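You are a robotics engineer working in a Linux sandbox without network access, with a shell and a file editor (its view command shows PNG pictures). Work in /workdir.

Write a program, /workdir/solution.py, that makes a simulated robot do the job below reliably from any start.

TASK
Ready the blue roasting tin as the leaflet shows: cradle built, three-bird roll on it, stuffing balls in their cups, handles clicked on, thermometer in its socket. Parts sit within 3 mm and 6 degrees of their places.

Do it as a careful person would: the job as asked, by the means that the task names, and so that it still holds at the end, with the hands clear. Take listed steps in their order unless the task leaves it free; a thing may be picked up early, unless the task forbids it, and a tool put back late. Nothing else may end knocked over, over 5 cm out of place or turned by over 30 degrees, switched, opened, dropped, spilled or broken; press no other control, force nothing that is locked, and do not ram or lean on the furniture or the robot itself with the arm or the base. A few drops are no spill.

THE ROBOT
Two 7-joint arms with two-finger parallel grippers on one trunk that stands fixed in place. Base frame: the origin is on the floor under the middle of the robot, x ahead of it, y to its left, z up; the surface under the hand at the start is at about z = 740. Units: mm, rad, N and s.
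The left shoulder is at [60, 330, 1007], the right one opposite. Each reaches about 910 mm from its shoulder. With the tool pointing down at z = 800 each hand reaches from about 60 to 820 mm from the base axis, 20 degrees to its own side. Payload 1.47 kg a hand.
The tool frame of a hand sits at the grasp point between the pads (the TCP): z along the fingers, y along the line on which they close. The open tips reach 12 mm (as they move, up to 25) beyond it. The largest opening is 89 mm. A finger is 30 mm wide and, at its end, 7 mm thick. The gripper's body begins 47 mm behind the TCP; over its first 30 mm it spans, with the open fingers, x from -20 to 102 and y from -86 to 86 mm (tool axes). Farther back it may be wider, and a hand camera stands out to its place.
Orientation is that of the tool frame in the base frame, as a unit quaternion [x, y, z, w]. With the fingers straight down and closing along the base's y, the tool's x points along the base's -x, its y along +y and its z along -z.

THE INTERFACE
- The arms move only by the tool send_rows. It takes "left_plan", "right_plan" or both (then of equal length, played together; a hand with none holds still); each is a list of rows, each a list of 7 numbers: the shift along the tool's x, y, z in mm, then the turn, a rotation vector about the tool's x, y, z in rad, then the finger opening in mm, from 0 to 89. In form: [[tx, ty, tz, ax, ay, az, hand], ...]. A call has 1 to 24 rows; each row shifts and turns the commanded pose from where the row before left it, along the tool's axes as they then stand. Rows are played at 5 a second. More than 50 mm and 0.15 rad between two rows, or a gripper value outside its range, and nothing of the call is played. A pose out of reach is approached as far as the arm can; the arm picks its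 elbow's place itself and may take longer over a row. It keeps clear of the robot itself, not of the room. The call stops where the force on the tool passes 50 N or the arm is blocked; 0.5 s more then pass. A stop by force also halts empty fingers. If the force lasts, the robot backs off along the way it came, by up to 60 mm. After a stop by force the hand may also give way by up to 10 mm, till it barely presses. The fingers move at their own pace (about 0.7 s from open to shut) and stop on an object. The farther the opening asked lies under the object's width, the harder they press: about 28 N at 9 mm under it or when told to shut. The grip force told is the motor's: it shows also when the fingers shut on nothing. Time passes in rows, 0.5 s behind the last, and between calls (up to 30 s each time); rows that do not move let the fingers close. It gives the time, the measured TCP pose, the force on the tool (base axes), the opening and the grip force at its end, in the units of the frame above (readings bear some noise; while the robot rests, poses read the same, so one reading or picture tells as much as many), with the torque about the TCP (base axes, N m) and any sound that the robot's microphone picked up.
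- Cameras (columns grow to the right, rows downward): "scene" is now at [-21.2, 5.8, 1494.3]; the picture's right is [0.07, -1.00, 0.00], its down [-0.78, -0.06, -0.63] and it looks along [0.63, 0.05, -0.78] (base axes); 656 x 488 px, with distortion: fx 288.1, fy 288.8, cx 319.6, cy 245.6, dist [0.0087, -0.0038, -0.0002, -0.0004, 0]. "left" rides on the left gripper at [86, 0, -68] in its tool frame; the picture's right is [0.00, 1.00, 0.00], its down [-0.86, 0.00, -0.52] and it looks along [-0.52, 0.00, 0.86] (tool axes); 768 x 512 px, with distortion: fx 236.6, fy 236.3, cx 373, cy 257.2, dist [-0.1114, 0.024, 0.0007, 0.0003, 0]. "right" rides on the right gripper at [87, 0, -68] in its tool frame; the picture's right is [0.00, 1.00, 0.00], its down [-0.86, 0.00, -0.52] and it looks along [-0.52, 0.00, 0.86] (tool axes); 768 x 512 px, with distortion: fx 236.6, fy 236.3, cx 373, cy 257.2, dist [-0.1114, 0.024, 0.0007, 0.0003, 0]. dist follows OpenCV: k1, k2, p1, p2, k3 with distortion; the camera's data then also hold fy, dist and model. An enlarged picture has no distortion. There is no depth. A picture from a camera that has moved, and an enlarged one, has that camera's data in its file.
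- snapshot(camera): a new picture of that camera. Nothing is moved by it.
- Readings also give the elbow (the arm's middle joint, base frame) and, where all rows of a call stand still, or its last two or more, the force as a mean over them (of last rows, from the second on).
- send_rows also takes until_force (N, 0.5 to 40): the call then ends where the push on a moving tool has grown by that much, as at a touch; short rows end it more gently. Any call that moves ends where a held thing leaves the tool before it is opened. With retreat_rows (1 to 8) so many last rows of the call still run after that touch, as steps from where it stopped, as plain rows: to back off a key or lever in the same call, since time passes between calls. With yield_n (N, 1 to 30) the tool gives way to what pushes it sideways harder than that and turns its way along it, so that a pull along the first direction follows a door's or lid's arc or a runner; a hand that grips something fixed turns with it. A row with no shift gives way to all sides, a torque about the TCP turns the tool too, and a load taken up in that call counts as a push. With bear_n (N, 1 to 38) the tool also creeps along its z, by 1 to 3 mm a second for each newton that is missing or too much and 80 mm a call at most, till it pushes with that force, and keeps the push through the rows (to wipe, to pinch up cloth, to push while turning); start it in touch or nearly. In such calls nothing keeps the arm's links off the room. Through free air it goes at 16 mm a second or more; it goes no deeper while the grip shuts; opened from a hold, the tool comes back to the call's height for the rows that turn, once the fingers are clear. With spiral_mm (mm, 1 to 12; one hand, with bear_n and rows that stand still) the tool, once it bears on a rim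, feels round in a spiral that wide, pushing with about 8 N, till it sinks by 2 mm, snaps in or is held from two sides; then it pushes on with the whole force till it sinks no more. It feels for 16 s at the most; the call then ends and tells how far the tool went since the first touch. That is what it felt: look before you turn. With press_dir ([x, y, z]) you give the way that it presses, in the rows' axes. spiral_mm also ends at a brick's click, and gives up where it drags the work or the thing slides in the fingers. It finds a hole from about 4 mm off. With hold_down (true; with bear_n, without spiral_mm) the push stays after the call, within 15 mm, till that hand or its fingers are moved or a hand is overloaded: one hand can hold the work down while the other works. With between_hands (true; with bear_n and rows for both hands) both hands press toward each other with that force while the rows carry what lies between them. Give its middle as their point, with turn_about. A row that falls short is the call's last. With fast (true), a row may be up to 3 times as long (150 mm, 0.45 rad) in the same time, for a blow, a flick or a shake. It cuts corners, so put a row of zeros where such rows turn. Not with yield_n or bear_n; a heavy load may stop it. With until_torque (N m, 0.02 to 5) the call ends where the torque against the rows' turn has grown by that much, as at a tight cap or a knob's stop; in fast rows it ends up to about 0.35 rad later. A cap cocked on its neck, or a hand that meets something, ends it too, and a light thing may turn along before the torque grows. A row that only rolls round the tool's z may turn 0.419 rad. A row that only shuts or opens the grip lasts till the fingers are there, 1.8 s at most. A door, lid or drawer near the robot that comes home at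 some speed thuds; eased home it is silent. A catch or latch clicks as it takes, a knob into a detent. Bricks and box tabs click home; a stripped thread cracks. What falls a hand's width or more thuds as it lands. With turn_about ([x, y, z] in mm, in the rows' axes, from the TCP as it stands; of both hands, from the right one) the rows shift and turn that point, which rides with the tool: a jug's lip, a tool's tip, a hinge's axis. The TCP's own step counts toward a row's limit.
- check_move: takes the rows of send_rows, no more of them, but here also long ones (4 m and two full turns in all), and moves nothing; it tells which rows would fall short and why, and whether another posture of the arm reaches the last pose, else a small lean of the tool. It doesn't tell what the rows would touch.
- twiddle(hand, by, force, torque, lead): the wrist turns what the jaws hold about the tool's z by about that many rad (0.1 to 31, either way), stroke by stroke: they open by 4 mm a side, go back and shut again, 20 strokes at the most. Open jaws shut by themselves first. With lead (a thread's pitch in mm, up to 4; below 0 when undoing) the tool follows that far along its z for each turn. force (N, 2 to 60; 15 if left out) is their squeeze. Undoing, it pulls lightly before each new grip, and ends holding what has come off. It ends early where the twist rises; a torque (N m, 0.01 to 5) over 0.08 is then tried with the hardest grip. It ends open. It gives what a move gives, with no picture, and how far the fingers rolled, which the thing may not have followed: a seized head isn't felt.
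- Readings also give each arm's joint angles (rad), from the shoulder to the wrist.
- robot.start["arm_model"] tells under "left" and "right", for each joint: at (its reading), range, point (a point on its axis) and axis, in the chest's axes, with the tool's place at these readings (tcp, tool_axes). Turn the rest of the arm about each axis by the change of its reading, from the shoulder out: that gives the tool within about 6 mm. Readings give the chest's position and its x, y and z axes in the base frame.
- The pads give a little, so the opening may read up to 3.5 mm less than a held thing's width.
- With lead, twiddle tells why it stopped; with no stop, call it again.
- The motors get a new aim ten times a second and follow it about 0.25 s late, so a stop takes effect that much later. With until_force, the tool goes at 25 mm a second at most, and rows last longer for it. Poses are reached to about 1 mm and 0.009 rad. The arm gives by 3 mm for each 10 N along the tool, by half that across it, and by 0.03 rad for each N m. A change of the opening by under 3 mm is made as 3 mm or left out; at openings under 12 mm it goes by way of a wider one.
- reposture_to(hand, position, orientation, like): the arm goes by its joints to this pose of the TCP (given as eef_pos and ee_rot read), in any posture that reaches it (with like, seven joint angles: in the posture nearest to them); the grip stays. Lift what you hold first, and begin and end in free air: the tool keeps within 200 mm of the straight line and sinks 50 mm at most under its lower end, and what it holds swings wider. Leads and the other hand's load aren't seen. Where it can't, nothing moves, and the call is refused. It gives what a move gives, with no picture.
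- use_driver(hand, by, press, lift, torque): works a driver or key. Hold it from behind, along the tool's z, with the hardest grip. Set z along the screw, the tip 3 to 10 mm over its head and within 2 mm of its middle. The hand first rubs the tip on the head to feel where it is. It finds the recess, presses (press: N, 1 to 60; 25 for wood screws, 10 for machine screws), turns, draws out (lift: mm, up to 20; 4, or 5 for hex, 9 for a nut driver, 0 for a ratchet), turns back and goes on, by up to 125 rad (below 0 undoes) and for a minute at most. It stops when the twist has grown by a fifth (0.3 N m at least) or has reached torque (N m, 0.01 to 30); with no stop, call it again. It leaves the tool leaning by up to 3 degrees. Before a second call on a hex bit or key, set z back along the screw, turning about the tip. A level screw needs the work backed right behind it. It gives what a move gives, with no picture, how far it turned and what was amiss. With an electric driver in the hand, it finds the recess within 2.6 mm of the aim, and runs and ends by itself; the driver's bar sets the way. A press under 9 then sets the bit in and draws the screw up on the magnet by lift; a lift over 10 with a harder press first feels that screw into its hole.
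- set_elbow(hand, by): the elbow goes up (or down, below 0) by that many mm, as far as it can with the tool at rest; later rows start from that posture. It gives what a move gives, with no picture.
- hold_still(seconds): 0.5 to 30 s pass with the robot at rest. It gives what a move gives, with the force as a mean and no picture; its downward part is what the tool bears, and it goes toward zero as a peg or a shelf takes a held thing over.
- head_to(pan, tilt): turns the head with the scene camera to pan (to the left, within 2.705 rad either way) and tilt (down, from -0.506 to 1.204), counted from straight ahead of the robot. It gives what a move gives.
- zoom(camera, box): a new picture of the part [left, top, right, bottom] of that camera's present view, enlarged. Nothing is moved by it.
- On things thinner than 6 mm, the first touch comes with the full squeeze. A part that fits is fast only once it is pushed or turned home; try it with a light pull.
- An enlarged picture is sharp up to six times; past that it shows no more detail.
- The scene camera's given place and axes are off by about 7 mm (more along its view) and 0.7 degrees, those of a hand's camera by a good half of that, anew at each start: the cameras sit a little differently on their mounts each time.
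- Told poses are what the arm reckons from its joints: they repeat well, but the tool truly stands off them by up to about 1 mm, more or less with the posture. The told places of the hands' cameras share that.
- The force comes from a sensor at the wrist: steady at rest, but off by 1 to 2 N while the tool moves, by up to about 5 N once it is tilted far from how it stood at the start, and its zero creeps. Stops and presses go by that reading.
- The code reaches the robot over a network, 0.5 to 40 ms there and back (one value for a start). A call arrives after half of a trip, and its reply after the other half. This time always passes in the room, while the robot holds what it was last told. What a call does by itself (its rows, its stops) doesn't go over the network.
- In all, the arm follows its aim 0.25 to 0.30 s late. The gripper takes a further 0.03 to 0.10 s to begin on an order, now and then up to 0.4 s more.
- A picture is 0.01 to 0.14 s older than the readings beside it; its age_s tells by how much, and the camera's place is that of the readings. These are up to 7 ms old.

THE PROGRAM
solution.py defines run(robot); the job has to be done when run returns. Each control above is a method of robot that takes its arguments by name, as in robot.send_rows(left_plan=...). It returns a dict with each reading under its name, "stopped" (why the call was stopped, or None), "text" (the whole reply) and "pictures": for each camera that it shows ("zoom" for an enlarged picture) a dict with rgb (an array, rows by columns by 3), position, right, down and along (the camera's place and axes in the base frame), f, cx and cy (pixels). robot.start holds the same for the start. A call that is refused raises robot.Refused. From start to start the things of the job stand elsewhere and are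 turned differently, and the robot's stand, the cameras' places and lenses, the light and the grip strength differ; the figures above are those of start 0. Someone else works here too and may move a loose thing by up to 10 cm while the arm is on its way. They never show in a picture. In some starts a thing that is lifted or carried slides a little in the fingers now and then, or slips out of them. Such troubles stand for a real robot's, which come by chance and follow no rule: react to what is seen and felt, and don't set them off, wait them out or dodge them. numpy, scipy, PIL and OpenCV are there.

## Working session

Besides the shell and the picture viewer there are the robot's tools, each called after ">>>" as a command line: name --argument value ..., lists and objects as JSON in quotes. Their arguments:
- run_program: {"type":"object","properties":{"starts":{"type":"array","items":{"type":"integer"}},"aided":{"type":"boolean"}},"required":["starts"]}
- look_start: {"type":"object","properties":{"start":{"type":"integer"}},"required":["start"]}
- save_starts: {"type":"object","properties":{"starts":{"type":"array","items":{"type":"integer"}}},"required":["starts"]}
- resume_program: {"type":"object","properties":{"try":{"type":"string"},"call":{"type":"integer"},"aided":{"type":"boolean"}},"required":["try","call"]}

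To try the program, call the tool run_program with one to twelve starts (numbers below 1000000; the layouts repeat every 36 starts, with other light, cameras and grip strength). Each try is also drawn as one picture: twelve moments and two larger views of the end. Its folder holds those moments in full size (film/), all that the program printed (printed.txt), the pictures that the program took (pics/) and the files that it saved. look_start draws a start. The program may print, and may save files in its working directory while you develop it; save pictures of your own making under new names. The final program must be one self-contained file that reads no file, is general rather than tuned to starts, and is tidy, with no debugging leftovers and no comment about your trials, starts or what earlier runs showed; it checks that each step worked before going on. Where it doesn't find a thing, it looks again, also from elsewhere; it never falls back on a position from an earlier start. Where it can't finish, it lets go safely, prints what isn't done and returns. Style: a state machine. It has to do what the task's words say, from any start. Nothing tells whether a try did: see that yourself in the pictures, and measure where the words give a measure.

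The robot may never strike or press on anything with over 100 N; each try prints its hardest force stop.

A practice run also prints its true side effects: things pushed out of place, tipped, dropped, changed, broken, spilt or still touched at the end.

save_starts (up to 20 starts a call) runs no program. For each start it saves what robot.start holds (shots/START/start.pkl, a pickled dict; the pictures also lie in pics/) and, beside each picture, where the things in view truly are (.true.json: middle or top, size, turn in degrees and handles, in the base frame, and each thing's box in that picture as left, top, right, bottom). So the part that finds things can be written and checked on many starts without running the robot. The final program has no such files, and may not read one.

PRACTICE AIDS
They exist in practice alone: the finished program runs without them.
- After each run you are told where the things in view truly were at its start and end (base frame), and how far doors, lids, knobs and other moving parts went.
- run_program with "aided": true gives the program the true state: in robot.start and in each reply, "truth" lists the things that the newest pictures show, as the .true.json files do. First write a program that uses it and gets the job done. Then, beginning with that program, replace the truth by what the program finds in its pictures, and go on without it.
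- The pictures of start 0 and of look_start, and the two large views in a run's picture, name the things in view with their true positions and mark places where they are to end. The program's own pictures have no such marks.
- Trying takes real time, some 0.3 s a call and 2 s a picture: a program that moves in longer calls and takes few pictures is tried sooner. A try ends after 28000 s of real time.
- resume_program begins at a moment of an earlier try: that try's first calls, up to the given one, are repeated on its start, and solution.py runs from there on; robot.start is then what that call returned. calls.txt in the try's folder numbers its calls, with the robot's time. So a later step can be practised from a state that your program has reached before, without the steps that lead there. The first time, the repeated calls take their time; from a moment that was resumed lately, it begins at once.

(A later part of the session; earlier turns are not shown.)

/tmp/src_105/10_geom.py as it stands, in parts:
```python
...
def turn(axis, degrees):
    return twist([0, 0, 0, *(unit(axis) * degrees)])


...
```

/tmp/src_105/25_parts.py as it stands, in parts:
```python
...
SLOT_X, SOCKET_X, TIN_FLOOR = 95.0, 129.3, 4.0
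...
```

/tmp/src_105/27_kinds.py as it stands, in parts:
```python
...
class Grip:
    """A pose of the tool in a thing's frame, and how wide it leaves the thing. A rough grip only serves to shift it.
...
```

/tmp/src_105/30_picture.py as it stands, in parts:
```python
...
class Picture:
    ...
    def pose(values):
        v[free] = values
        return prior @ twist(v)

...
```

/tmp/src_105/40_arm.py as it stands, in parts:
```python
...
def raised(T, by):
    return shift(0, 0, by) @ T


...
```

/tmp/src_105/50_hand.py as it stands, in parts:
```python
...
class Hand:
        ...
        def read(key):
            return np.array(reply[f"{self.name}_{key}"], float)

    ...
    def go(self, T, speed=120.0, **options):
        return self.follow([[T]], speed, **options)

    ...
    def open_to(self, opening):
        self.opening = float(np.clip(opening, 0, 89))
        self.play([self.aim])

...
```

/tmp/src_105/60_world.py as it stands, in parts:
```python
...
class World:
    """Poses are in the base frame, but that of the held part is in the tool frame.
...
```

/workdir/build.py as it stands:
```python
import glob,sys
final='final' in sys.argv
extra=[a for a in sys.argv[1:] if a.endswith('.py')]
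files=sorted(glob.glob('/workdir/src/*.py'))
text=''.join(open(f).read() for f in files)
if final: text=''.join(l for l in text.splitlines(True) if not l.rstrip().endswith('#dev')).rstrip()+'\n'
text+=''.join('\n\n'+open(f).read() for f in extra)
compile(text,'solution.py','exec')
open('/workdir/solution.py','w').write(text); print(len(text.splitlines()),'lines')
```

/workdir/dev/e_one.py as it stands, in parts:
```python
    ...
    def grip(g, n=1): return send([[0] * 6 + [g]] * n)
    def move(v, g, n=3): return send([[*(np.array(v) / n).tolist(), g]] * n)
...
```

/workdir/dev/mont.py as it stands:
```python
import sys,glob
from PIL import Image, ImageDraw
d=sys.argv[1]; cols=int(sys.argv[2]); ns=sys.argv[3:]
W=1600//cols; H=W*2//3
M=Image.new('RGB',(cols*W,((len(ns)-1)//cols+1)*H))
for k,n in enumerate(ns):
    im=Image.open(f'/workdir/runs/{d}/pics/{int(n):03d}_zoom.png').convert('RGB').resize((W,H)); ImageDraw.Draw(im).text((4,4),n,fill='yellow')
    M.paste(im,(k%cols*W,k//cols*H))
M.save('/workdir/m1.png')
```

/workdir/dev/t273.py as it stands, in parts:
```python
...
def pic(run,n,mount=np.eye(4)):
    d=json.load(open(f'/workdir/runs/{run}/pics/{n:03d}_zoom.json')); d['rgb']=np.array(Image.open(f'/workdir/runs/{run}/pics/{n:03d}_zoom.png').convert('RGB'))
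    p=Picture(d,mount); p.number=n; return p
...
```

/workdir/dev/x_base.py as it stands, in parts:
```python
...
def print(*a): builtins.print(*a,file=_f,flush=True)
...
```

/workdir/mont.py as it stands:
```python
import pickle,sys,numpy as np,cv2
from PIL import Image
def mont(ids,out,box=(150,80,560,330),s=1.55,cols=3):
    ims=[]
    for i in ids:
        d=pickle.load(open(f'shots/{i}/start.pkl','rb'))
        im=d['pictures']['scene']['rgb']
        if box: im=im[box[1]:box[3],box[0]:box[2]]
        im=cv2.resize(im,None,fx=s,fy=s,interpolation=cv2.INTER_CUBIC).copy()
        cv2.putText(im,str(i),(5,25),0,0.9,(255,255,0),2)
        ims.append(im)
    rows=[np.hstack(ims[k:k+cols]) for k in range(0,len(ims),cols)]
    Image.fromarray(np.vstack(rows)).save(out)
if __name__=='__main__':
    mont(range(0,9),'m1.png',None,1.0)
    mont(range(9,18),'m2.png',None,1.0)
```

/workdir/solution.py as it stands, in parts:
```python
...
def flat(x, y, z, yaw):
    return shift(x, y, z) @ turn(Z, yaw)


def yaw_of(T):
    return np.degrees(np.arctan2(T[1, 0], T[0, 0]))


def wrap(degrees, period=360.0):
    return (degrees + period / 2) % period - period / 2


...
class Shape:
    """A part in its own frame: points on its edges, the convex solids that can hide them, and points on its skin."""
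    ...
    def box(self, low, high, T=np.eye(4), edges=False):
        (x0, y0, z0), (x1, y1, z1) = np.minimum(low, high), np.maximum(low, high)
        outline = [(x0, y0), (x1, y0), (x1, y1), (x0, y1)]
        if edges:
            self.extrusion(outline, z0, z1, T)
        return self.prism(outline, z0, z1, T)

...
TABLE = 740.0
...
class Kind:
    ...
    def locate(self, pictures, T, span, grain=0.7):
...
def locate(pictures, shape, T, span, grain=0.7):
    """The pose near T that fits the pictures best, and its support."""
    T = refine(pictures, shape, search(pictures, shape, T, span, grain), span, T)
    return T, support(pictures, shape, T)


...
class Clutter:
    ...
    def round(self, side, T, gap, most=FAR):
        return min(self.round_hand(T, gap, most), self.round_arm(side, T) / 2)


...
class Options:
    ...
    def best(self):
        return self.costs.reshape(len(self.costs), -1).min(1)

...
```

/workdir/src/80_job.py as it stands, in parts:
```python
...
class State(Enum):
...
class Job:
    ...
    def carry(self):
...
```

View /workdir/m2.png

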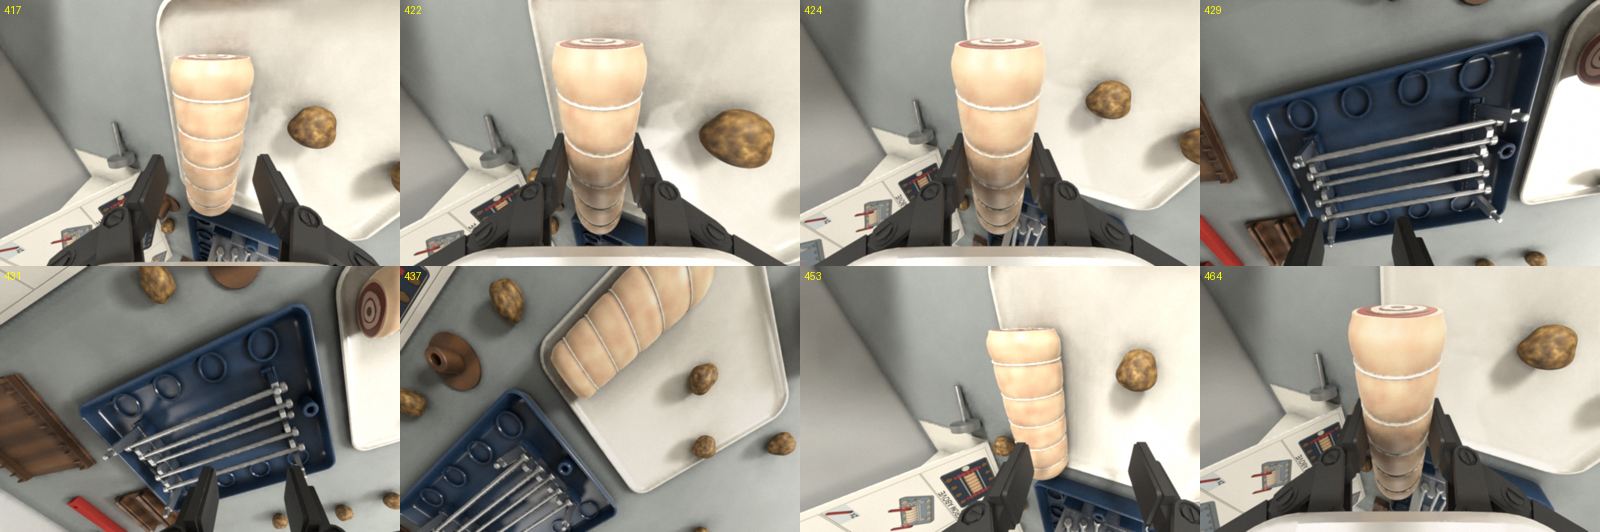

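```bash
cd /workdir && python3 - <<'EOF'
import glob,re
tot=0
for d in sorted(glob.glob('/workdir/runs/*_start*')):
    n=int(d.split('/')[-1][:3])
    if n<70: continue
    try: L=open(d+'/log.txt').read().split('\n')
    except: continue
    idx=[i for i,l in enumerate(L) if l.startswith('move') and ' roll ' in l]
    tot+=bool(idx)
    for i,l in enumerate(L):
        if l.startswith('LOST roll') or (l.startswith('PUT BACK') and idx and any(0<i-k<120 for k in idx)):
            st=[k for k in range(i) if L[k].startswith('== ')][-2 if l.startswith('LOST') else -1]
            rows=[x for x in L[st:i] if re.match(r'\s+[lr] t ',x)]
            print(d.split('/')[-1],l,L[st],'|',re.sub(r' e \[.*?\]| q \[.*?\]| M \[.*?\]','',next((x for x in rows if 'left the' in x),rows[-1] if rows else ''))[:260])
            break
print(tot)
EOF
python3 dev/mont.py 105_start274 4 630 640 652 657 672 683 695 711
```

```text
073_start119 LOST roll == CARRY |     r t 645.6 [656.96 105.74 900.15] F [-0.3 -0.2 -0.5] gap 44.1 0.0  
075_start178 PUT BACK == LIFT |     r t 588.4 [ 680.71 -188.92  804.55] F [-0.1  0.   0.3] gap 44.3 0.0 stopped in row 3 (right hand): the held thing left the tool; the commanded pose is now the measured one 
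098_start182 LOST roll == CARRY |     r t 495.3 [ 602.89 -111.09  899.77] F [-0.2 -0.6 -0.2] gap 44.5 0.2 stopped in row 12 (right hand): the held thing left the tool; the commanded pose is now the measured one 
100_start236 PUT BACK == LIFT |     r t 528.2 [ 627.62 -249.68  798.71] F [ 0.  -0.1 -1. ] gap 47.6 8.1 stopped in row 2 (right hand): the held thing left the tool; the commanded pose is now the measured one 
71
```

View /workdir/m1.png

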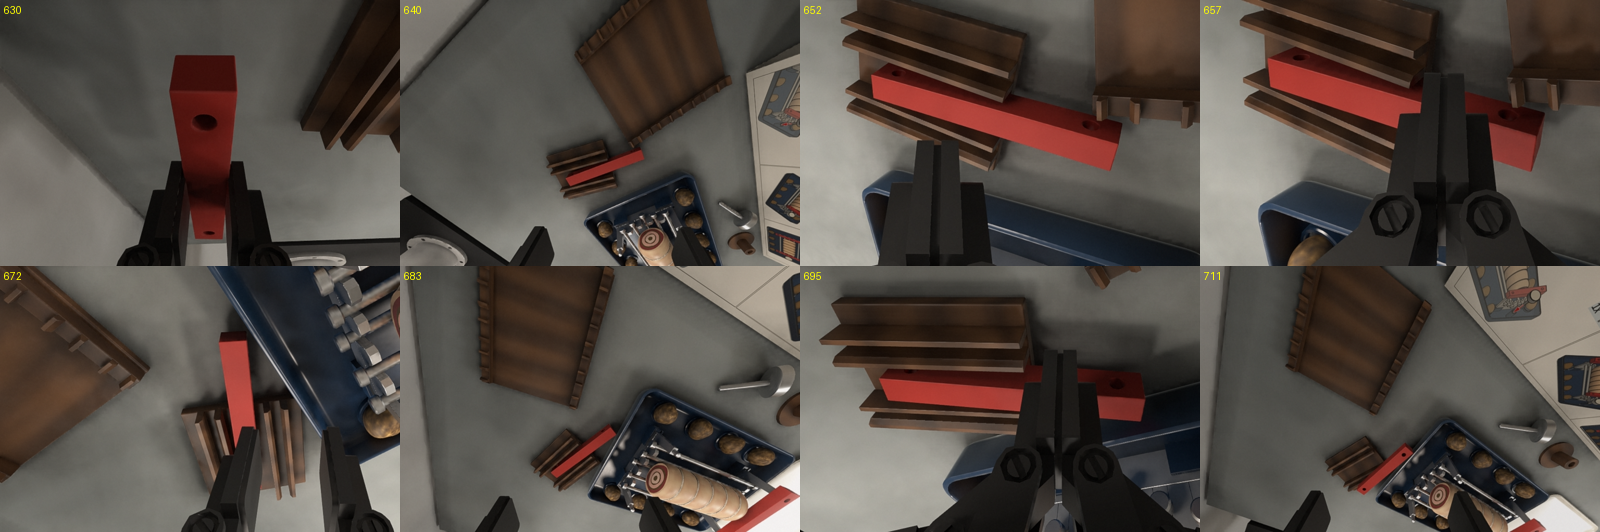

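```bash
cd /workdir && python3 build.py >/dev/null && cat > dev/t274.py <<'EOF'
import sys; sys.path.insert(0,'/workdir/dev')
from t273 import *
run='105_start274'
s=Shape(4.0).box((-45,-50,0),(45,50,7.5),edges=True)
for k in (1,-1):
    for a,b in ((17,20),(28,31)): s.box((k*a,-50,7),(k*b,50,21),edges=True)
for n in (640,683,711,849,851):
    p=pic(run,n); best=[]
    for x,y,yaw in itertools.product((490,510,530),(290,310,330),range(-150,-85,12)):
        T,pr=locate([p],s,flat(x,y,TABLE,yaw),[12,12,0,0,0,7],1.5); best.append((pr,T))
    pr,T=max(best,key=lambda b:b[0]); print(n,pv(T)[:32],round(float(pr),2),'moved %.0f mm, %.1f deg'%(np.linalg.norm(T[:2,3]-[511,336.5]),wrap(yaw_of(T)+102)),flush=True)
EOF
timeout 200 python3 dev/t274.py; cp /tmp/final_105.py solution.py
```

```text
640 (509.4 337.8 740.0 yaw -102.8 z  0.71 moved 2 mm, -0.8 deg
683 (501.7 323.0 740.0 yaw -114.4 z  0.64 moved 16 mm, -12.4 deg
711 (495.6 312.1 740.0 yaw -112.8 z  0.6 moved 29 mm, -10.8 deg
849 (497.9 301.7 740.0 yaw -112.7 z  0.56 moved 37 mm, -10.7 deg
851 (501.0 298.4 740.0 yaw -112.7 z  0.42 moved 39 mm, -10.7 deg
```

```bash
cd /workdir && cut -c1-220 dev/mkresume.py | head -40; grep -n "^== \|^move\|checkpoint\|^state" runs/100_start217/log.txt | grep -A8 " roll " | head -14; grep -n "def checkpoint" -A10 src/15_dev.py | cut -c1-260
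```

```text
import sys,glob,pickle,base64,zlib,subprocess
# mkresume.py RUN STATE [extra.py ...] : builds solution.py that resumes from that checkpoint
d=sorted(glob.glob(f'/workdir/runs/{sys.argv[1]}*'))[0]
raw=open(f'{d}/state{int(sys.argv[2]):03d}.pkl','rb').read()
name,call,_=pickle.loads(raw)
open('/workdir/dev/x_resume.py','w').write(f'''
import base64, zlib
def revived(robot):
    name, call, plain = pickle.loads(zlib.decompress(base64.b64decode({base64.b64encode(zlib.compress(raw))!r})))
    job = _revive(plain, {{}}, robot)
    _CALLS[2] = call
    for h in job.hands: h.note(robot.start) if h.name + "_eef_pos" in robot.start else None
    _CALLS[0] = 0
    fresh = Job.__new__(Job)
    for k, v in getattr(Job, "_defaults", {{}}).items():
        if not hasattr(job, k): setattr(job, k, v)
    return job, State[name]
def run(robot):
    job, state = revived(robot)
    if "experiment" in globals(): return experiment(job, state)
    job.run(state)
''')
subprocess.run(['python3','/workdir/build.py','/workdir/dev/x_resume.py',*sys.argv[3:]])
print('try',d.split('/')[-1],'call',call,'state',name)
1187:move left roll (627.2 -140.3 783.4 yaw -89.7 z 0.259 0.011 -0.966) -> (434.3 188.6 815.5 yaw -11.6 z -0.000 -0.000 -1.000) True
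1188:== AIM
1207:== GRASP
1222:== LIFT
1232:== CARRY
1233:checkpoint 50 call 450
1247:== CARRY
1248:checkpoint 51 call 454
1259:== SEAT
42:def checkpoint(job, state):  #dev
43-    if "OFFLINE" in globals(): return  #dev
44-    if state.name in ("CHOOSE", "SEAT", "RECOVER", "CARRY", "FINISH", "RELEASE", "INSPECT", "DONE"):  #dev
45-        log("checkpoint", len(_STATES), "call", _CALLS[0] + _CALLS[2]); _STATES.append((state.name, _CALLS[0] + _CALLS[2], _plain(job, {}, job.robot)))  #dev
46-        pickle.dump(_STATES[-1], open("state%03d.pkl" % (len(_STATES) - 1), "wb")); pickle.dump(_FITS, open("fits.pkl", "wb"))  #dev
47-        if state.name == "CHOOSE" and len(job.world.placed) >= STOP[0]: Job.choose = lambda s: State.FINISH  #dev
```

```bash
cd /workdir && for r in runs/100_start*; do echo "$r $(grep '^== \|^move\|checkpoint' $r/log.txt | grep -A6 '^move.* roll ' | grep -A1 CARRY | grep -m1 checkpoint)"; done | sort -k5 -n | head -4; cat > dev/x_fall.py <<'EOF'
def experiment(job, state):
    hand = job.hand
    hand.go(raised(hand.aim, EXTRA), 60)
    print("bottom over tray", carry(hand.pose, job.world.held.skin)[:, 2].min() - TABLE - TIN_FLOOR)
    hand.open_to(80)
    job.robot.hold_still(seconds=2)
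    hand.go(raised(hand.aim, 30))
EXTRA = 15
EOF
```

```text
runs/100_start229 checkpoint 35 call 269
runs/100_start223 checkpoint 34 call 277
runs/100_start227 checkpoint 33 call 282
runs/100_start234 checkpoint 33 call 286
```

```bash
cd /workdir && python3 dev/mkresume.py 100_start229 35 dev/x_fall.py
```

```text
2657 lines
try 100_start229 call 269 state CARRY
```

>>> resume_program --try "100_start229" --call 269

```text
start 229: the program ran to its end; ended at 456 s after 4 calls; force stops 0; side effects: none; picture: runs/106_start229/film.png
truly, at the start (base frame, mm): blue roasting tin middle [565.0, 60.0, 758.0], turned -90.0 degrees; cradle frame middle [458.0, 300.0, 791.0], turned -83.0 degrees; cradle frame middle [463.0, 253.0, 791.0], turned -83.0 degrees; cradle rod middle [616.0, 357.0, 759.0], turned -86.0 degrees; cradle rod middle [648.0, 360.0, 759.0], turned -86.0 degrees; cradle rod middle [680.0, 362.0, 759.0], turned -86.0 degrees; cradle rod middle [712.0, 365.0, 759.0], turned -86.0 degrees; cradle rod middle [744.0, 367.0, 759.0], turned -86.0 degrees; three-bird roll middle [629.0, -240.0, 772.0], turned -90.0 degrees; stuffing ball middle [337.0, 23.0, 755.0], turned -23.0 degrees; stuffing ball middle [331.0, -167.0, 755.0], turned -143.0 degrees; stuffing ball middle [764.0, -179.0, 755.0], turned -116.0 degrees; stuffing ball middle [321.0, -324.0, 755.0], turned -126.0 degrees; stuffing ball middle [513.0, -319.0, 759.0], turned -97.0 degrees; stuffing ball middle [405.0, -7.0, 755.0], turned 62.0 degrees; stuffing ball middle [719.0, -269.0, 755.0], turned -25.0 degrees
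truly, at the end (base frame, mm): blue roasting tin middle [565.0, 60.0, 758.0], turned -90.0 degrees; cradle frame middle [564.0, -35.0, 787.0], turned -90.0 degrees; cradle frame middle [565.0, 155.0, 787.0], turned -90.0 degrees; cradle rod middle [565.0, 60.0, 770.0], turned -90.0 degrees; cradle rod middle [585.0, 60.0, 780.0], turned -90.0 degrees; cradle rod middle [544.0, 61.0, 780.0], turned -90.0 degrees; cradle rod middle [606.0, 60.0, 786.0], turned -90.0 degrees; cradle rod middle [523.0, 61.0, 786.0], turned -90.0 degrees; three-bird roll middle [552.0, -241.0, 772.0], turned -90.0 degrees; stuffing ball middle [337.0, 23.0, 755.0], turned -23.0 degrees; stuffing ball middle [331.0, -167.0, 755.0], turned -143.0 degrees; stuffing ball middle [764.0, -179.0, 755.0], turned -116.0 degrees; stuffing ball middle [321.0, -324.0, 755.0], turned -126.0 degrees; stuffing ball middle [486.0, -334.0, 759.0], turned -29.0 degrees; stuffing ball middle [405.0, -7.0, 755.0], turned 62.0 degrees; stuffing ball middle [719.0, -269.0, 755.0], turned -25.0 degrees
bottom over tray 63.52356965579281
```

```bash
cd /workdir && sed -i 's/^EXTRA = .*/EXTRA = 65/' dev/x_fall.py && python3 dev/mkresume.py 100_start229 35 dev/x_fall.py; grep -A22 "checkpoint 35" runs/100_start229/log.txt | cut -c1-110 | head -14
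```

```text
2657 lines
try 100_start229 call 269 state CARRY
checkpoint 35 call 269
play 24 {}
    r t 455.0 [564.07  59.44 866.21] e [-0.39 -0.59  0.66 -0.16 -0.1  -0.12] F [-0.1 -0.3 -3.9] M [ 0.04 -0.02
    zoom 96 [86, 0, 645, 372]
  fit tin (564.8 60.2 740.2 yaw -89.9 z -0.000 -0.001 1.000) moved [-0.57  0.11  0.24  0.02  0.08 -0.06] proof
    zoom 97 [92, 120, 611, 466]
  fit squashed roll (564.1 58.4 852.2 yaw 90.4 z -0.004 -0.010 1.000) moved [-0.06  0.   -0.28 -0.   -0.05 -0.
  in hand [-1.24 -0.04  1.82  0.    0.51 -0.04]
  fit squashed roll (564.1 59.0 851.9 yaw 90.4 z -0.004 -0.029 1.000) moved [ 0.57  0.   -0.61 -0.   -1.12 -0.
  in hand [-0.84 -0.04  2.14  0.    1.58 -0.04]
  slid? [0.73 0.73 0.72]
== SEAT
checkpoint 36 call 272
play 5 {}
```

>>> resume_program --try "100_start229" --call 269

```text
start 229: the program ran to its end; ended at 457 s after 4 calls; force stops 0; side effects: none; picture: runs/107_start229/film.png
truly, at the start (base frame, mm): blue roasting tin middle [565.0, 60.0, 758.0], turned -90.0 degrees; cradle frame middle [458.0, 300.0, 791.0], turned -83.0 degrees; cradle frame middle [463.0, 253.0, 791.0], turned -83.0 degrees; cradle rod middle [616.0, 357.0, 759.0], turned -86.0 degrees; cradle rod middle [648.0, 360.0, 759.0], turned -86.0 degrees; cradle rod middle [680.0, 362.0, 759.0], turned -86.0 degrees; cradle rod middle [712.0, 365.0, 759.0], turned -86.0 degrees; cradle rod middle [744.0, 367.0, 759.0], turned -86.0 degrees; three-bird roll middle [629.0, -240.0, 772.0], turned -90.0 degrees; stuffing ball middle [337.0, 23.0, 755.0], turned -23.0 degrees; stuffing ball middle [331.0, -167.0, 755.0], turned -143.0 degrees; stuffing ball middle [764.0, -179.0, 755.0], turned -116.0 degrees; stuffing ball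 middle [321.0, -324.0, 755.0], turned -126.0 degrees; stuffing ball middle [513.0, -319.0, 759.0], turned -97.0 degrees; stuffing ball middle [405.0, -7.0, 755.0], turned 62.0 degrees; stuffing ball middle [719.0, -269.0, 755.0], turned -25.0 degrees
truly, at the end (base frame, mm): blue roasting tin middle [565.0, 60.0, 758.0], turned -90.0 degrees; cradle frame middle [564.0, -35.0, 787.0], turned -90.0 degrees; cradle frame middle [565.0, 155.0, 787.0], turned -90.0 degrees; cradle rod middle [565.0, 60.0, 770.0], turned -90.0 degrees; cradle rod middle [585.0, 60.0, 780.0], turned -90.0 degrees; cradle rod middle [544.0, 61.0, 780.0], turned -90.0 degrees; cradle rod middle [606.0, 60.0, 786.0], turned -90.0 degrees; cradle rod middle [523.0, 61.0, 786.0], turned -90.0 degrees; three-bird roll middle [629.0, -243.0, 772.0], turned -90.0 degrees; stuffing ball middle [337.0, 23.0, 755.0], turned -23.0 degrees; stuffing ball middle [331.0, -167.0, 755.0], turned -143.0 degrees; stuffing ball middle [764.0, -179.0, 755.0], turned -116.0 degrees; stuffing ball middle [321.0, -324.0, 755.0], turned -126.0 degrees; stuffing ball middle [513.0, -319.0, 759.0], turned -97.0 degrees; stuffing ball middle [405.0, -7.0, 755.0], turned 62.0 degrees; stuffing ball middle [719.0, -269.0, 755.0], turned -25.0 degrees
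bottom over tray 113.0309532500977
```

```bash
cd /workdir && python3 - <<'EOF'
import re
for r in ('098_start182','073_start119'):
    L=open(f'/workdir/runs/{r}/log.txt').read().split('\n')
    print(r)
    on=False
    for l in L:
        if l.startswith('move'): on=' roll ' in l
        if l.startswith(('== ','move','LOST')) and on and not l.startswith(('== AIM','== CHOOSE')): print(l[:90]); st=l
        if on and l.startswith('== '): st=l
        if on and re.match(r'\s+[lr] t ',l) and st.split()[1] in('GRASP','LIFT','CARRY','RECOVER','SEAT') : print('  ',re.sub(r' e \[.*?\]| q \[.*?\]| M \[.*?\]','',l).strip()[:125])
        if l.startswith('move') and ' ball ' in l: break
EOF
cat > dev/x_fall.py <<'EOF'
World.bumps = []
def experiment(job, state):
    hand = job.hand
    hand.go(raised(hand.aim, EXTRA), 60)
    hand.open_to(80)
    job.robot.hold_still(seconds=2)
    job.move.grip = Grip(job.move.grip.pose, job.move.grip.width)
    STOP[0] = 8
    job.trouble = "test"
    job.run(State.RECOVER)
EXTRA = 65
EOF
python3 dev/mkresume.py 100_start229 35 dev/x_fall.py
```

```text
098_start182
move right roll (630.8 -238.6 784.4 yaw 89.7 z 0.000 -0.000 -1.000) -> (565.1 59.9 815.5 y
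== GRASP
   r t 484.7 [ 629.99 -238.79  816.97] F [ 0.  -0.2  0.3] gap 70.0 0.1
   r t 487.7 [ 629.69 -239.39  784.47] F [-0.2 -0.2  0.3] gap 70.0 0.1
   r t 488.6 [ 629.79 -239.59  785.67] F [-0.2 -0.4  2.5] gap 47.2 6.4
   r t 489.9 [ 629.79 -239.49  785.77] F [-0.9 -0.3  2.9] gap 46.8 5.9
== LIFT
   r t 491.7 [ 629.59 -239.89  834.87] F [-0.2 -0.1 -4. ] gap 46.5 4.9
== CARRY
   r t 495.3 [ 602.89 -111.09  899.77] F [-0.2 -0.6 -0.2] gap 44.5 0.2 stopped in row 12 (right hand): the held thing left the t
== RECOVER
   r t 496.1 [ 602.79 -110.99  899.77] F [-0.2 -0.1  0.1] gap 44.5 0.0
LOST roll
== INSPECT
== SEARCH
== CONFIRM
== SEARCH
== CONFIRM
== CONFIRM
== RECOVER
== SURVEY
move right roll (625.2 -169.4 784.4 yaw 78.2 z 0.000 -0.000 -1.000) -> (565.7 60.4 815.5 y
== RECOVER
   r t 687.2 [ 624.78 -169.44  894.37] F [-0.4 -0.5  0.4] gap 70.8 0.0
== SEARCH
== CONFIRM
== RECOVER
== SURVEY
move right roll (627.5 -168.8 784.4 yaw -99.5 z -0.000 0.000 -1.000) -> (565.7 60.4 815.5 
== GRASP
   r t 783.8 [ 617.22 -188.53  863.07] F [ 0.  -0.5  0.8] gap 70.8 0.1
   r t 785.5 [ 616.72 -188.43  824.77] F [ 0.  -0.8  0.9] gap 70.8 0.1
   r t 788.5 [ 617.42 -189.13  793.47] F [-0.3 -0.5  0.8] gap 70.8 0.0
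   r t 789.6 [ 617.42 -189.13  793.87] F [-0.6 -0.8  1.9] gap 46.0 3.3
   r t 790.4 [ 617.42 -189.23  793.87] F [-0.4 -0.8  2.1] gap 46.5 3.3
   r t 791.8 [ 617.52 -189.13  793.77] F [-2.6 -0.6  4.2] gap 48.0 15.7
   r t 792.3 [ 617.42 -189.23  793.37] F [-0.8 -0.7  1.9] gap 45.5 4.1 stopped in row 1 (right hand): the held thing left the to
   r t 793.0 [ 617.42 -189.23  793.37] F [-0.1 -0.6  0.9] gap 44.8 2.7
   r t 793.8 [ 617.42 -189.23  793.47] F [-0.2 -0.4  0.7] gap 44.8 2.7
   r t 794.5 [ 617.42 -189.23  793.27] F [-0.1 -0.5  0.7] gap 48.5 1.6
   r t 795.4 [ 617.42 -189.33  793.47] F [ 0.2 -0.6  0.6] gap 43.5 2.4
   r t 796.1 [ 617.42 -189.33  793.47] F [-0.2 -0.6  0.6] gap 44.0 3.4
   r t 797.4 [ 617.52 -189.33  793.57] F [-0.4 -0.7  1.3] gap 46.8 2.5
   r t 798.8 [ 617.72 -189.63  792.57] F [ 0.  -0.6  0.8] gap 43.5 9.9 stopped in row 1 (right hand): the held thing left the to
   r t 800.0 [ 617.71 -189.63  792.67] F [-1.2 -0.6  1.6] gap 44.0 5.3 stopped in row 1 (right hand): the held thing left the to
   r t 801.1 [ 617.81 -189.83  792.67] F [ 0.2 -0.5  0.6] gap 43.2 4.5 stopped in row 1 (right hand): the held thing left the to
   r t 801.9 [ 617.81 -189.83  792.67] F [ 0.1 -0.8  0.8] gap 42.5 3.1
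   r t 802.6 [ 617.81 -189.83  792.67] F [ 0.  -0.8  1. ] gap 42.5 2.8
   r t 803.8 [ 617.71 -189.73  792.47] F [-0.1 -0.6  0.7] gap 45.5 0.1
   r t 805.5 [ 617.61 -189.83  792.47] F [ 0.4 -0.2  0.7] gap 43.2 8.1 stopped in row 1 (right hand): the held thing left the to
   r t 806.2 [ 617.61 -189.83  792.57] F [-0.3 -0.5  1.1] gap 41.2 3.2
   r t 807.0 [ 617.61 -189.83  792.57] F [-0.3 -0.4  1.2] gap 41.2 2.5
   r t 808.2 [ 617.61 -189.83  792.47] F [-0.2 -0.3  0.4] gap 44.5 1.5
== LIFT
   r t 810.8 [ 616.81 -189.23  841.07] F [-0.2 -0.5  0.7] gap 44.0 0.0
   r t 812.3 [ 617.91 -189.33  842.57] F [-0.3 -0.4  0.7] gap 44.0 0.0
== RECOVER
   r t 814.7 [ 618.01 -189.13  882.27] F [-0.1 -0.3  0.7] gap 44.0 0.1
   r t 815.4 [ 617.81 -189.03  882.47] F [-0.2 -0.6  0.7] gap 44.0 0.1
LOST roll
== INSPECT
== SEARCH
== CONFIRM
== SEARCH
== RECOVER
== SURVEY
move right roll (626.3 -173.5 784.4 yaw 84.0 z 0.000 -0.000 -1.000) -> (565.7 60.5 815.5 y
== GRASP
   r t 941.4 [ 620.19 -174.18  817.67] F [-0.2 -0.4  0.7] gap 70.0 0.0
   r t 944.4 [ 620.49 -173.98  785.47] F [-0.1 -0.3  0.6] gap 70.0 0.1
   r t 945.4 [ 620.19 -174.08  785.37] F [-0.6 -0.6  1. ] gap 46.0 2.4
   r t 946.1 [ 620.29 -174.08  785.37] F [-0.8 -0.6  0.8] gap 46.0 2.0
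   r t 947.3 [ 620.29 -174.08  785.37] F [-0.2 -0.3  0.8] gap 48.8 0.1
   r t 948.2 [ 620.29 -174.08  785.47] F [-0.2 -0.2  1.3] gap 44.8 2.3
   r t 949.0 [ 620.29 -174.08  785.47] F [-0.1  0.   1.7] gap 44.8 2.6
   r t 950.2 [ 620.29 -174.08  785.37] F [-0.2 -0.2  0.7] gap 47.5 0.0
   r t 951.1 [ 620.39 -174.08  785.67] F [-0.2 -0.3  0.9] gap 44.0 2.9
   r t 951.9 [ 620.39 -174.08  785.57] F [ 0.  -0.2  1.1] gap 44.0 3.1
   r t 952.6 [ 620.19 -172.98  785.67] F [-0.3 -0.2  0.5] gap 46.8 0.1
   r t 953.5 [ 620.49 -173.68  785.97] F [-0.5  0.7  1.3] gap 42.8 2.3
   r t 955.0 [ 620.29 -173.89  785.87] F [-0.8 -0.4  1.8] gap 42.8 5.5 stopped in row 1 (right hand): the held thing left the to
   r t 955.8 [ 620.39 -173.89  785.97] F [ 0.  -0.5  1. ] gap 41.5 2.4
   r t 956.5 [ 620.39 -173.89  785.97] F [-0.2 -0.6  1.1] gap 41.5 3.1
   r t 957.7 [ 620.39 -173.89  785.67] F [ 0.  -0.4  0.2] gap 45.2 1.9
   r t 959.4 [ 620.39 -173.99  785.87] F [-0.1 -0.2  0.7] gap 44.5 1.5 stopped in row 1 (right hand): the held thing left the to
   r t 960.1 [ 620.49 -173.99  785.97] F [ 0.  -0.3  0.9] gap 40.5 3.8
   r t 960.9 [ 620.49 -173.99  785.97] F [ 0.1 -0.3  1. ] gap 40.5 2.9
   r t 961.6 [ 620.39 -173.99  785.77] F [-0.1 -0.1  0.1] gap 45.2 0.9
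== LIFT
   r t 963.5 [ 620.49 -174.09  835.87] F [-0.4 -0.3  0.4] gap 44.5 0.1
   r t 964.2 [ 620.49 -174.19  835.57] F [-0.6 -0.4  0.4] gap 44.5 0.1
== RECOVER
   r t 966.5 [ 620.79 -173.89  875.97] F [-0.4 -0.4  0.6] gap 44.5 0.1
   r t 967.2 [ 620.79 -173.89  875.57] F [-0.5 -0.4  0.6] gap 44.5 0.1
LOST roll
== INSPECT
== SEARCH
== CONFIRM
== SEARCH
== RECOVER
== SURVEY
move right roll (628.2 -177.2 784.4 yaw 87.4 z 0.000 -0.000 -1.000) -> (567.7 60.5 815.3 y
== GRASP
   r t 1081.2 [ 627.49 -177.22  855.47] F [-0.4 -0.3  0.5] gap 70.0 0.0
   r t 1083.7 [ 625.81 -177.29  856.17] F [-0.3 -0.3  0.6] gap 70.0 0.1
   r t 1086.2 [ 624.89 -177.19  856.27] F [-0.3  0.   0.4] gap 70.0 0.0
   r t 1088.8 [ 623.6  -177.5   857.97] F [-0.1 -0.1  0.4] gap 70.0 0.0
   r t 1090.5 [ 623.9  -177.3   819.17] F [-0.3 -0.3  0.6] gap 70.0 0.1
   r t 1092.5 [ 624.4  -177.4   857.17] F [-0.4 -0.3  0.2] gap 70.0 0.2
== RECOVER
   r t 1094.8 [ 623.6  -178.3   897.27] F [-0.3 -0.4  0.3] gap 70.0 0.0
== FINISH
073_start119
move right roll (724.9 -160.3 783.9 yaw 93.9 z 0.000 0.000 -1.000) -> (661.8 111.1 814.6 y
== GRASP
   r t 596.5 [ 729.54 -159.78  816.24] F [-0.2 -0.3 -0.5] gap 69.8 0.1
   r t 599.5 [ 729.04 -160.08  784.44] F [-0.3 -0.3 -0.4] gap 69.8 0.2
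   r t 600.4 [ 729.24 -159.78  785.74] F [-0.7 -0.1  1.7] gap 47.2 5.6
   r t 601.2 [ 729.24 -159.78  785.74] F [-0.2  0.1  2. ] gap 47.2 5.2
== LIFT
   r t 603.1 [ 729.14 -159.87  834.84] F [-0.1 -0.5 -3.9] gap 46.8 5.2
== CARRY
   r t 606.7 [ 585.96 -206.13  826.23] F [ 2.2  0.7 -1.6] gap 47.2 5.3
   r t 609.9 [ 423.34 -259.74  814.83] F [ 1.3  0.1 -3.2] gap 46.8 5.6
== CARRY
   r t 614.4 [539.87 -76.83 899.89] F [-0.2 -0.3 -4.6] gap 46.8 5.1
   r t 619.0 [664.67 109.73 882.25] F [-2.6 -5.8 20.5] gap 51.9 21.4
== RECOVER
   r t 621.3 [656.36 106.84 894.65] F [-0.5 -0.5 -2.1] gap 44.5 1.5 stopped in row 9 (right hand): the held thing left the tool;
== SURVEY
== CARRY
   r t 634.1 [ 519.32 -200.84 1100.74] F [-0.1 -0.3 -0.6] gap 44.1 0.0
   r t 637.2 [588.37 -52.72 986.  ] F [-0.2 -0.3 -0.5] gap 44.1 0.1
   r t 641.3 [664.66 111.44 859.95] F [ 0.1 -0.3 -0.2] gap 44.1 0.1
   r t 642.3 [664.66 111.24 859.75] F [-0.3 -0.2 -0.7] gap 44.1 0.1
== RECOVER
   r t 644.9 [656.56 105.64 899.45] F [-0.3 -0.3 -0.6] gap 44.1 0.1
   r t 645.6 [656.96 105.74 900.15] F [-0.3 -0.2 -0.5] gap 44.1 0.0
LOST roll
== INSPECT
== CONFIRM
== CONFIRM
== CONFIRM
== SEARCH
== CONFIRM
== CONFIRM
== SEARCH
== CONFIRM
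== CONFIRM
== RECOVER
== SURVEY
== SEARCH
== CONFIRM
== CONFIRM
== SEARCH
== SEARCH
== SEARCH
== SEARCH
== SEARCH
== CONFIRM
== CONFIRM
== SEARCH
== CONFIRM
== CONFIRM
== SEARCH
== SEARCH
== RECOVER
== SURVEY
== SEARCH
== SEARCH
== SEARCH
== SEARCH
== SEARCH
== SEARCH
== CONFIRM
== CONFIRM
== SEARCH
== CONFIRM
== CONFIRM
move left roll (694.9 118.1 814.8 yaw -3.9 z 0.149 -0.016 -0.989) -> (665.1 111.2 815.0 ya
== GRASP
   l t 1814.3 [690.32 121.11 844.85] F [-0.3 -0.1  0.3] gap 71.0 0.0
   l t 1817.3 [695.22 120.41 812.45] F [-0.5  0.1  0.1] gap 71.0 0.2
   l t 1818.3 [695.22 120.11 814.65] F [-0.7 -0.4  2.5] gap 47.2 6.6
   l t 1819.1 [695.22 120.31 814.65] F [-0.5 -0.7  3. ] gap 47.2 6.7
== LIFT
   l t 1821.0 [695.32 120.61 863.05] F [-0.5  0.  -4. ] gap 46.8 5.0
== CARRY
   l t 1824.3 [680.87 115.98 863.93] F [-0.3  0.  -3.8] gap 46.8 4.9
   l t 1827.3 [665.72 110.66 865.23] F [-0.4  0.  -3.7] gap 46.8 4.4
== SEAT
   l t 1829.5 [664.72 110.46 822.23] F [-0.4 -0.1 -3.8] gap 46.8 5.0
   l t 1833.3 [664.42 110.86 813.23] F [-0.4  0.2 -3.9] gap 46.8 4.9
== RELEASE
== CHECK
== RECOVER
   l t 1843.2 [618.92 110.86 923.03] F [-0.3  0.1  0.2] gap 61.6 0.1
== RECOVER
== FINISH
2660 lines
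try 100_start229 call 269 state CARRY
```

>>> resume_program --try "100_start229" --call 269

```text
start 229: the program ran to its end; ended at 576 s after 61 calls; force stops 0; side effects: none; picture: runs/108_start229/film.png
truly, at the start (base frame, mm): blue roasting tin middle [565.0, 60.0, 758.0], turned -90.0 degrees; cradle frame middle [458.0, 300.0, 791.0], turned -83.0 degrees; cradle frame middle [463.0, 253.0, 791.0], turned -83.0 degrees; cradle rod middle [616.0, 357.0, 759.0], turned -86.0 degrees; cradle rod middle [648.0, 360.0, 759.0], turned -86.0 degrees; cradle rod middle [680.0, 362.0, 759.0], turned -86.0 degrees; cradle rod middle [712.0, 365.0, 759.0], turned -86.0 degrees; cradle rod middle [744.0, 367.0, 759.0], turned -86.0 degrees; three-bird roll middle [629.0, -240.0, 772.0], turned -90.0 degrees; stuffing ball middle [337.0, 23.0, 755.0], turned -23.0 degrees; stuffing ball middle [331.0, -167.0, 755.0], turned -143.0 degrees; stuffing ball middle [764.0, -179.0, 755.0], turned -116.0 degrees; stuffing ball middle [321.0, -324.0, 755.0], turned -126.0 degrees; stuffing ball middle [513.0, -319.0, 759.0], turned -97.0 degrees; stuffing ball middle [405.0, -7.0, 755.0], turned 62.0 degrees; stuffing ball middle [719.0, -269.0, 755.0], turned -25.0 degrees
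truly, at the end (base frame, mm): blue roasting tin middle [565.0, 60.0, 758.0], turned -90.0 degrees; cradle frame middle [564.0, -35.0, 787.0], turned -90.0 degrees; cradle frame middle [565.0, 155.0, 787.0], turned -90.0 degrees; cradle rod middle [565.0, 60.0, 770.0], turned -90.0 degrees; cradle rod middle [587.0, 60.0, 780.0], turned -90.0 degrees; cradle rod middle [543.0, 61.0, 780.0], turned -90.0 degrees; cradle rod middle [607.0, 60.0, 786.0], turned -90.0 degrees; cradle rod middle [523.0, 61.0, 786.0], turned -90.0 degrees; three-bird roll middle [565.0, 61.0, 803.0], turned 90.0 degrees; stuffing ball middle [337.0, 23.0, 755.0], turned -23.0 degrees; stuffing ball middle [331.0, -167.0, 755.0], turned -143.0 degrees; stuffing ball middle [764.0, -179.0, 755.0], turned -116.0 degrees; stuffing ball middle [321.0, -324.0, 755.0], turned -126.0 degrees; stuffing ball middle [513.0, -319.0, 759.0], turned -97.0 degrees; stuffing ball middle [405.0, -7.0, 755.0], turned 62.0 degrees; stuffing ball middle [719.0, -269.0, 755.0], turned -25.0 degrees
Setback: test.
LOST roll [ 629. -239.  901.] 3
Stopped because test. Not in place: 8 x ball, 2 x handle, 1 x thermometer.
```

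```bash
cd /workdir && cat > dev/x_fall.py <<'EOF'
def experiment(job, state):
    hand = job.hand
    hand.go(raised(hand.aim, EXTRA) @ turn(Y, TILT), 60)
    print("bottom over tray", carry(hand.pose, job.world.held.skin)[:, 2].min() - TABLE - TIN_FLOOR)
    hand.open_to(80)
    job.robot.hold_still(seconds=2)
    hand.go(raised(hand.aim, 30))
EXTRA, TILT = 65, 20
EOF
python3 dev/mkresume.py 100_start229 35 dev/x_fall.py
```

```text
2657 lines
try 100_start229 call 269 state CARRY
```

>>> resume_program --try "100_start229" --call 269

```text
start 229: the program ran to its end; ended at 457 s after 4 calls; force stops 0; side effects: none; picture: runs/109_start229/film.png
truly, at the start (base frame, mm): blue roasting tin middle [565.0, 60.0, 758.0], turned -90.0 degrees; cradle frame middle [458.0, 300.0, 791.0], turned -83.0 degrees; cradle frame middle [463.0, 253.0, 791.0], turned -83.0 degrees; cradle rod middle [616.0, 357.0, 759.0], turned -86.0 degrees; cradle rod middle [648.0, 360.0, 759.0], turned -86.0 degrees; cradle rod middle [680.0, 362.0, 759.0], turned -86.0 degrees; cradle rod middle [712.0, 365.0, 759.0], turned -86.0 degrees; cradle rod middle [744.0, 367.0, 759.0], turned -86.0 degrees; three-bird roll middle [629.0, -240.0, 772.0], turned -90.0 degrees; stuffing ball middle [337.0, 23.0, 755.0], turned -23.0 degrees; stuffing ball middle [331.0, -167.0, 755.0], turned -143.0 degrees; stuffing ball middle [764.0, -179.0, 755.0], turned -116.0 degrees; stuffing ball middle [321.0, -324.0, 755.0], turned -126.0 degrees; stuffing ball middle [513.0, -319.0, 759.0], turned -97.0 degrees; stuffing ball middle [405.0, -7.0, 755.0], turned 62.0 degrees; stuffing ball middle [719.0, -269.0, 755.0], turned -25.0 degrees
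truly, at the end (base frame, mm): blue roasting tin middle [565.0, 60.0, 758.0], turned -90.0 degrees; cradle frame middle [564.0, -35.0, 787.0], turned -90.0 degrees; cradle frame middle [565.0, 155.0, 787.0], turned -90.0 degrees; cradle rod middle [565.0, 60.0, 770.0], turned -90.0 degrees; cradle rod middle [585.0, 60.0, 780.0], turned -90.0 degrees; cradle rod middle [544.0, 61.0, 780.0], turned -90.0 degrees; cradle rod middle [606.0, 60.0, 786.0], turned -90.0 degrees; cradle rod middle [523.0, 61.0, 786.0], turned -90.0 degrees; three-bird roll middle [645.0, -223.0, 772.0], turned -92.0 degrees; stuffing ball middle [337.0, 23.0, 755.0], turned -23.0 degrees; stuffing ball middle [331.0, -167.0, 755.0], turned -143.0 degrees; stuffing ball middle [764.0, -179.0, 755.0], turned -116.0 degrees; stuffing ball middle [321.0, -324.0, 755.0], turned -126.0 degrees; stuffing ball middle [513.0, -319.0, 759.0], turned -97.0 degrees; stuffing ball middle [405.0, -7.0, 755.0], turned 62.0 degrees; stuffing ball middle [719.0, -269.0, 755.0], turned -25.0 degrees
bottom over tray 96.0613345910158
```

```bash
cd /workdir && grep '^== \|^move\|checkpoint' runs/098_start182/log.txt | grep -m1 -A8 '^move.* roll ' | cut -c1-60; cat > dev/x_fall.py <<'EOF'
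World.bumps = []
def experiment(job, state):
    hand = job.hand
    try:
        job.carry()
    except Setback as s:
        print(s)
    print(hand.pose[:3, 3].round(), hand.gap, hand.squeeze, hand.force, hand.stopped)
    job.robot.hold_still(seconds=2)
EOF
S=$(grep '^== \|^move\|checkpoint' runs/098_start182/log.txt | grep -m1 -A8 '^move.* roll ' | grep -A1 CARRY | grep -m1 checkpoint | cut -d' ' -f2); python3 dev/mkresume.py 098_start182 $S dev/x_fall.py
```

```text
move right roll (630.8 -238.6 784.4 yaw 89.7 z 0.000 -0.000 
== AIM
== GRASP
== LIFT
== CARRY
checkpoint 35 call 287
== RECOVER
checkpoint 36 call 288
== INSPECT
2658 lines
try 098_start182 call 287 state CARRY
```

>>> resume_program --try "098_start182" --call 287

```text
start 182: the program ran to its end; ended at 501 s after 5 calls; force stops 0; side effects: roast roll is still touched; picture: runs/110_start182/film.png
truly, at the start (base frame, mm): blue roasting tin middle [565.0, 60.0, 758.0], turned -90.0 degrees; cradle frame middle [505.0, 301.0, 791.0], turned -86.0 degrees; cradle frame middle [509.0, 253.0, 791.0], turned -86.0 degrees; cradle rod middle [611.0, 355.0, 759.0], turned -85.0 degrees; cradle rod middle [643.0, 358.0, 759.0], turned -85.0 degrees; cradle rod middle [675.0, 361.0, 759.0], turned -85.0 degrees; cradle rod middle [707.0, 363.0, 759.0], turned -85.0 degrees; cradle rod middle [739.0, 366.0, 759.0], turned -85.0 degrees; three-bird roll middle [629.0, -240.0, 772.0], turned -90.0 degrees; stuffing ball middle [370.0, 68.0, 755.0], turned -7.0 degrees; stuffing ball middle [732.0, -185.0, 755.0], turned 10.0 degrees; stuffing ball middle [539.0, -215.0, 759.0], turned 94.0 degrees; stuffing ball middle [397.0, -317.0, 755.0], turned 36.0 degrees; stuffing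 ball middle [496.0, -306.0, 759.0], turned 38.0 degrees; stuffing ball middle [313.0, -100.0, 755.0], turned 112.0 degrees; stuffing ball middle [750.0, -302.0, 755.0], turned 52.0 degrees
truly, at the end (base frame, mm): blue roasting tin middle [565.0, 60.0, 758.0], turned -90.0 degrees; cradle frame middle [565.0, 155.0, 787.0], turned -90.0 degrees; cradle frame middle [565.0, -35.0, 787.0], turned -90.0 degrees; cradle rod middle [565.0, 60.0, 770.0], turned -90.0 degrees; cradle rod middle [586.0, 61.0, 780.0], turned -90.0 degrees; cradle rod middle [544.0, 60.0, 780.0], turned -90.0 degrees; cradle rod middle [607.0, 60.0, 786.0], turned -90.0 degrees; cradle rod middle [524.0, 60.0, 786.0], turned -90.0 degrees; three-bird roll middle [566.0, 59.0, 844.0], turned -90.0 degrees; stuffing ball middle [370.0, 68.0, 755.0], turned -7.0 degrees; stuffing ball middle [732.0, -185.0, 755.0], turned 10.0 degrees; stuffing ball middle [539.0, -215.0, 759.0], turned 94.0 degrees; stuffing ball middle [397.0, -317.0, 755.0], turned 36.0 degrees; stuffing ball middle [496.0, -306.0, 759.0], turned 38.0 degrees; stuffing ball middle [313.0, -100.0, 755.0], turned 112.0 degrees; stuffing ball middle [750.0, -302.0, 755.0], turned 52.0 degrees
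slid roll [ 0.1 -0.   9.3  0.   0.2  0. ]
[566.  60. 866.] 46.5 5.1 [-0.1 -0.3 -3.8] None
```

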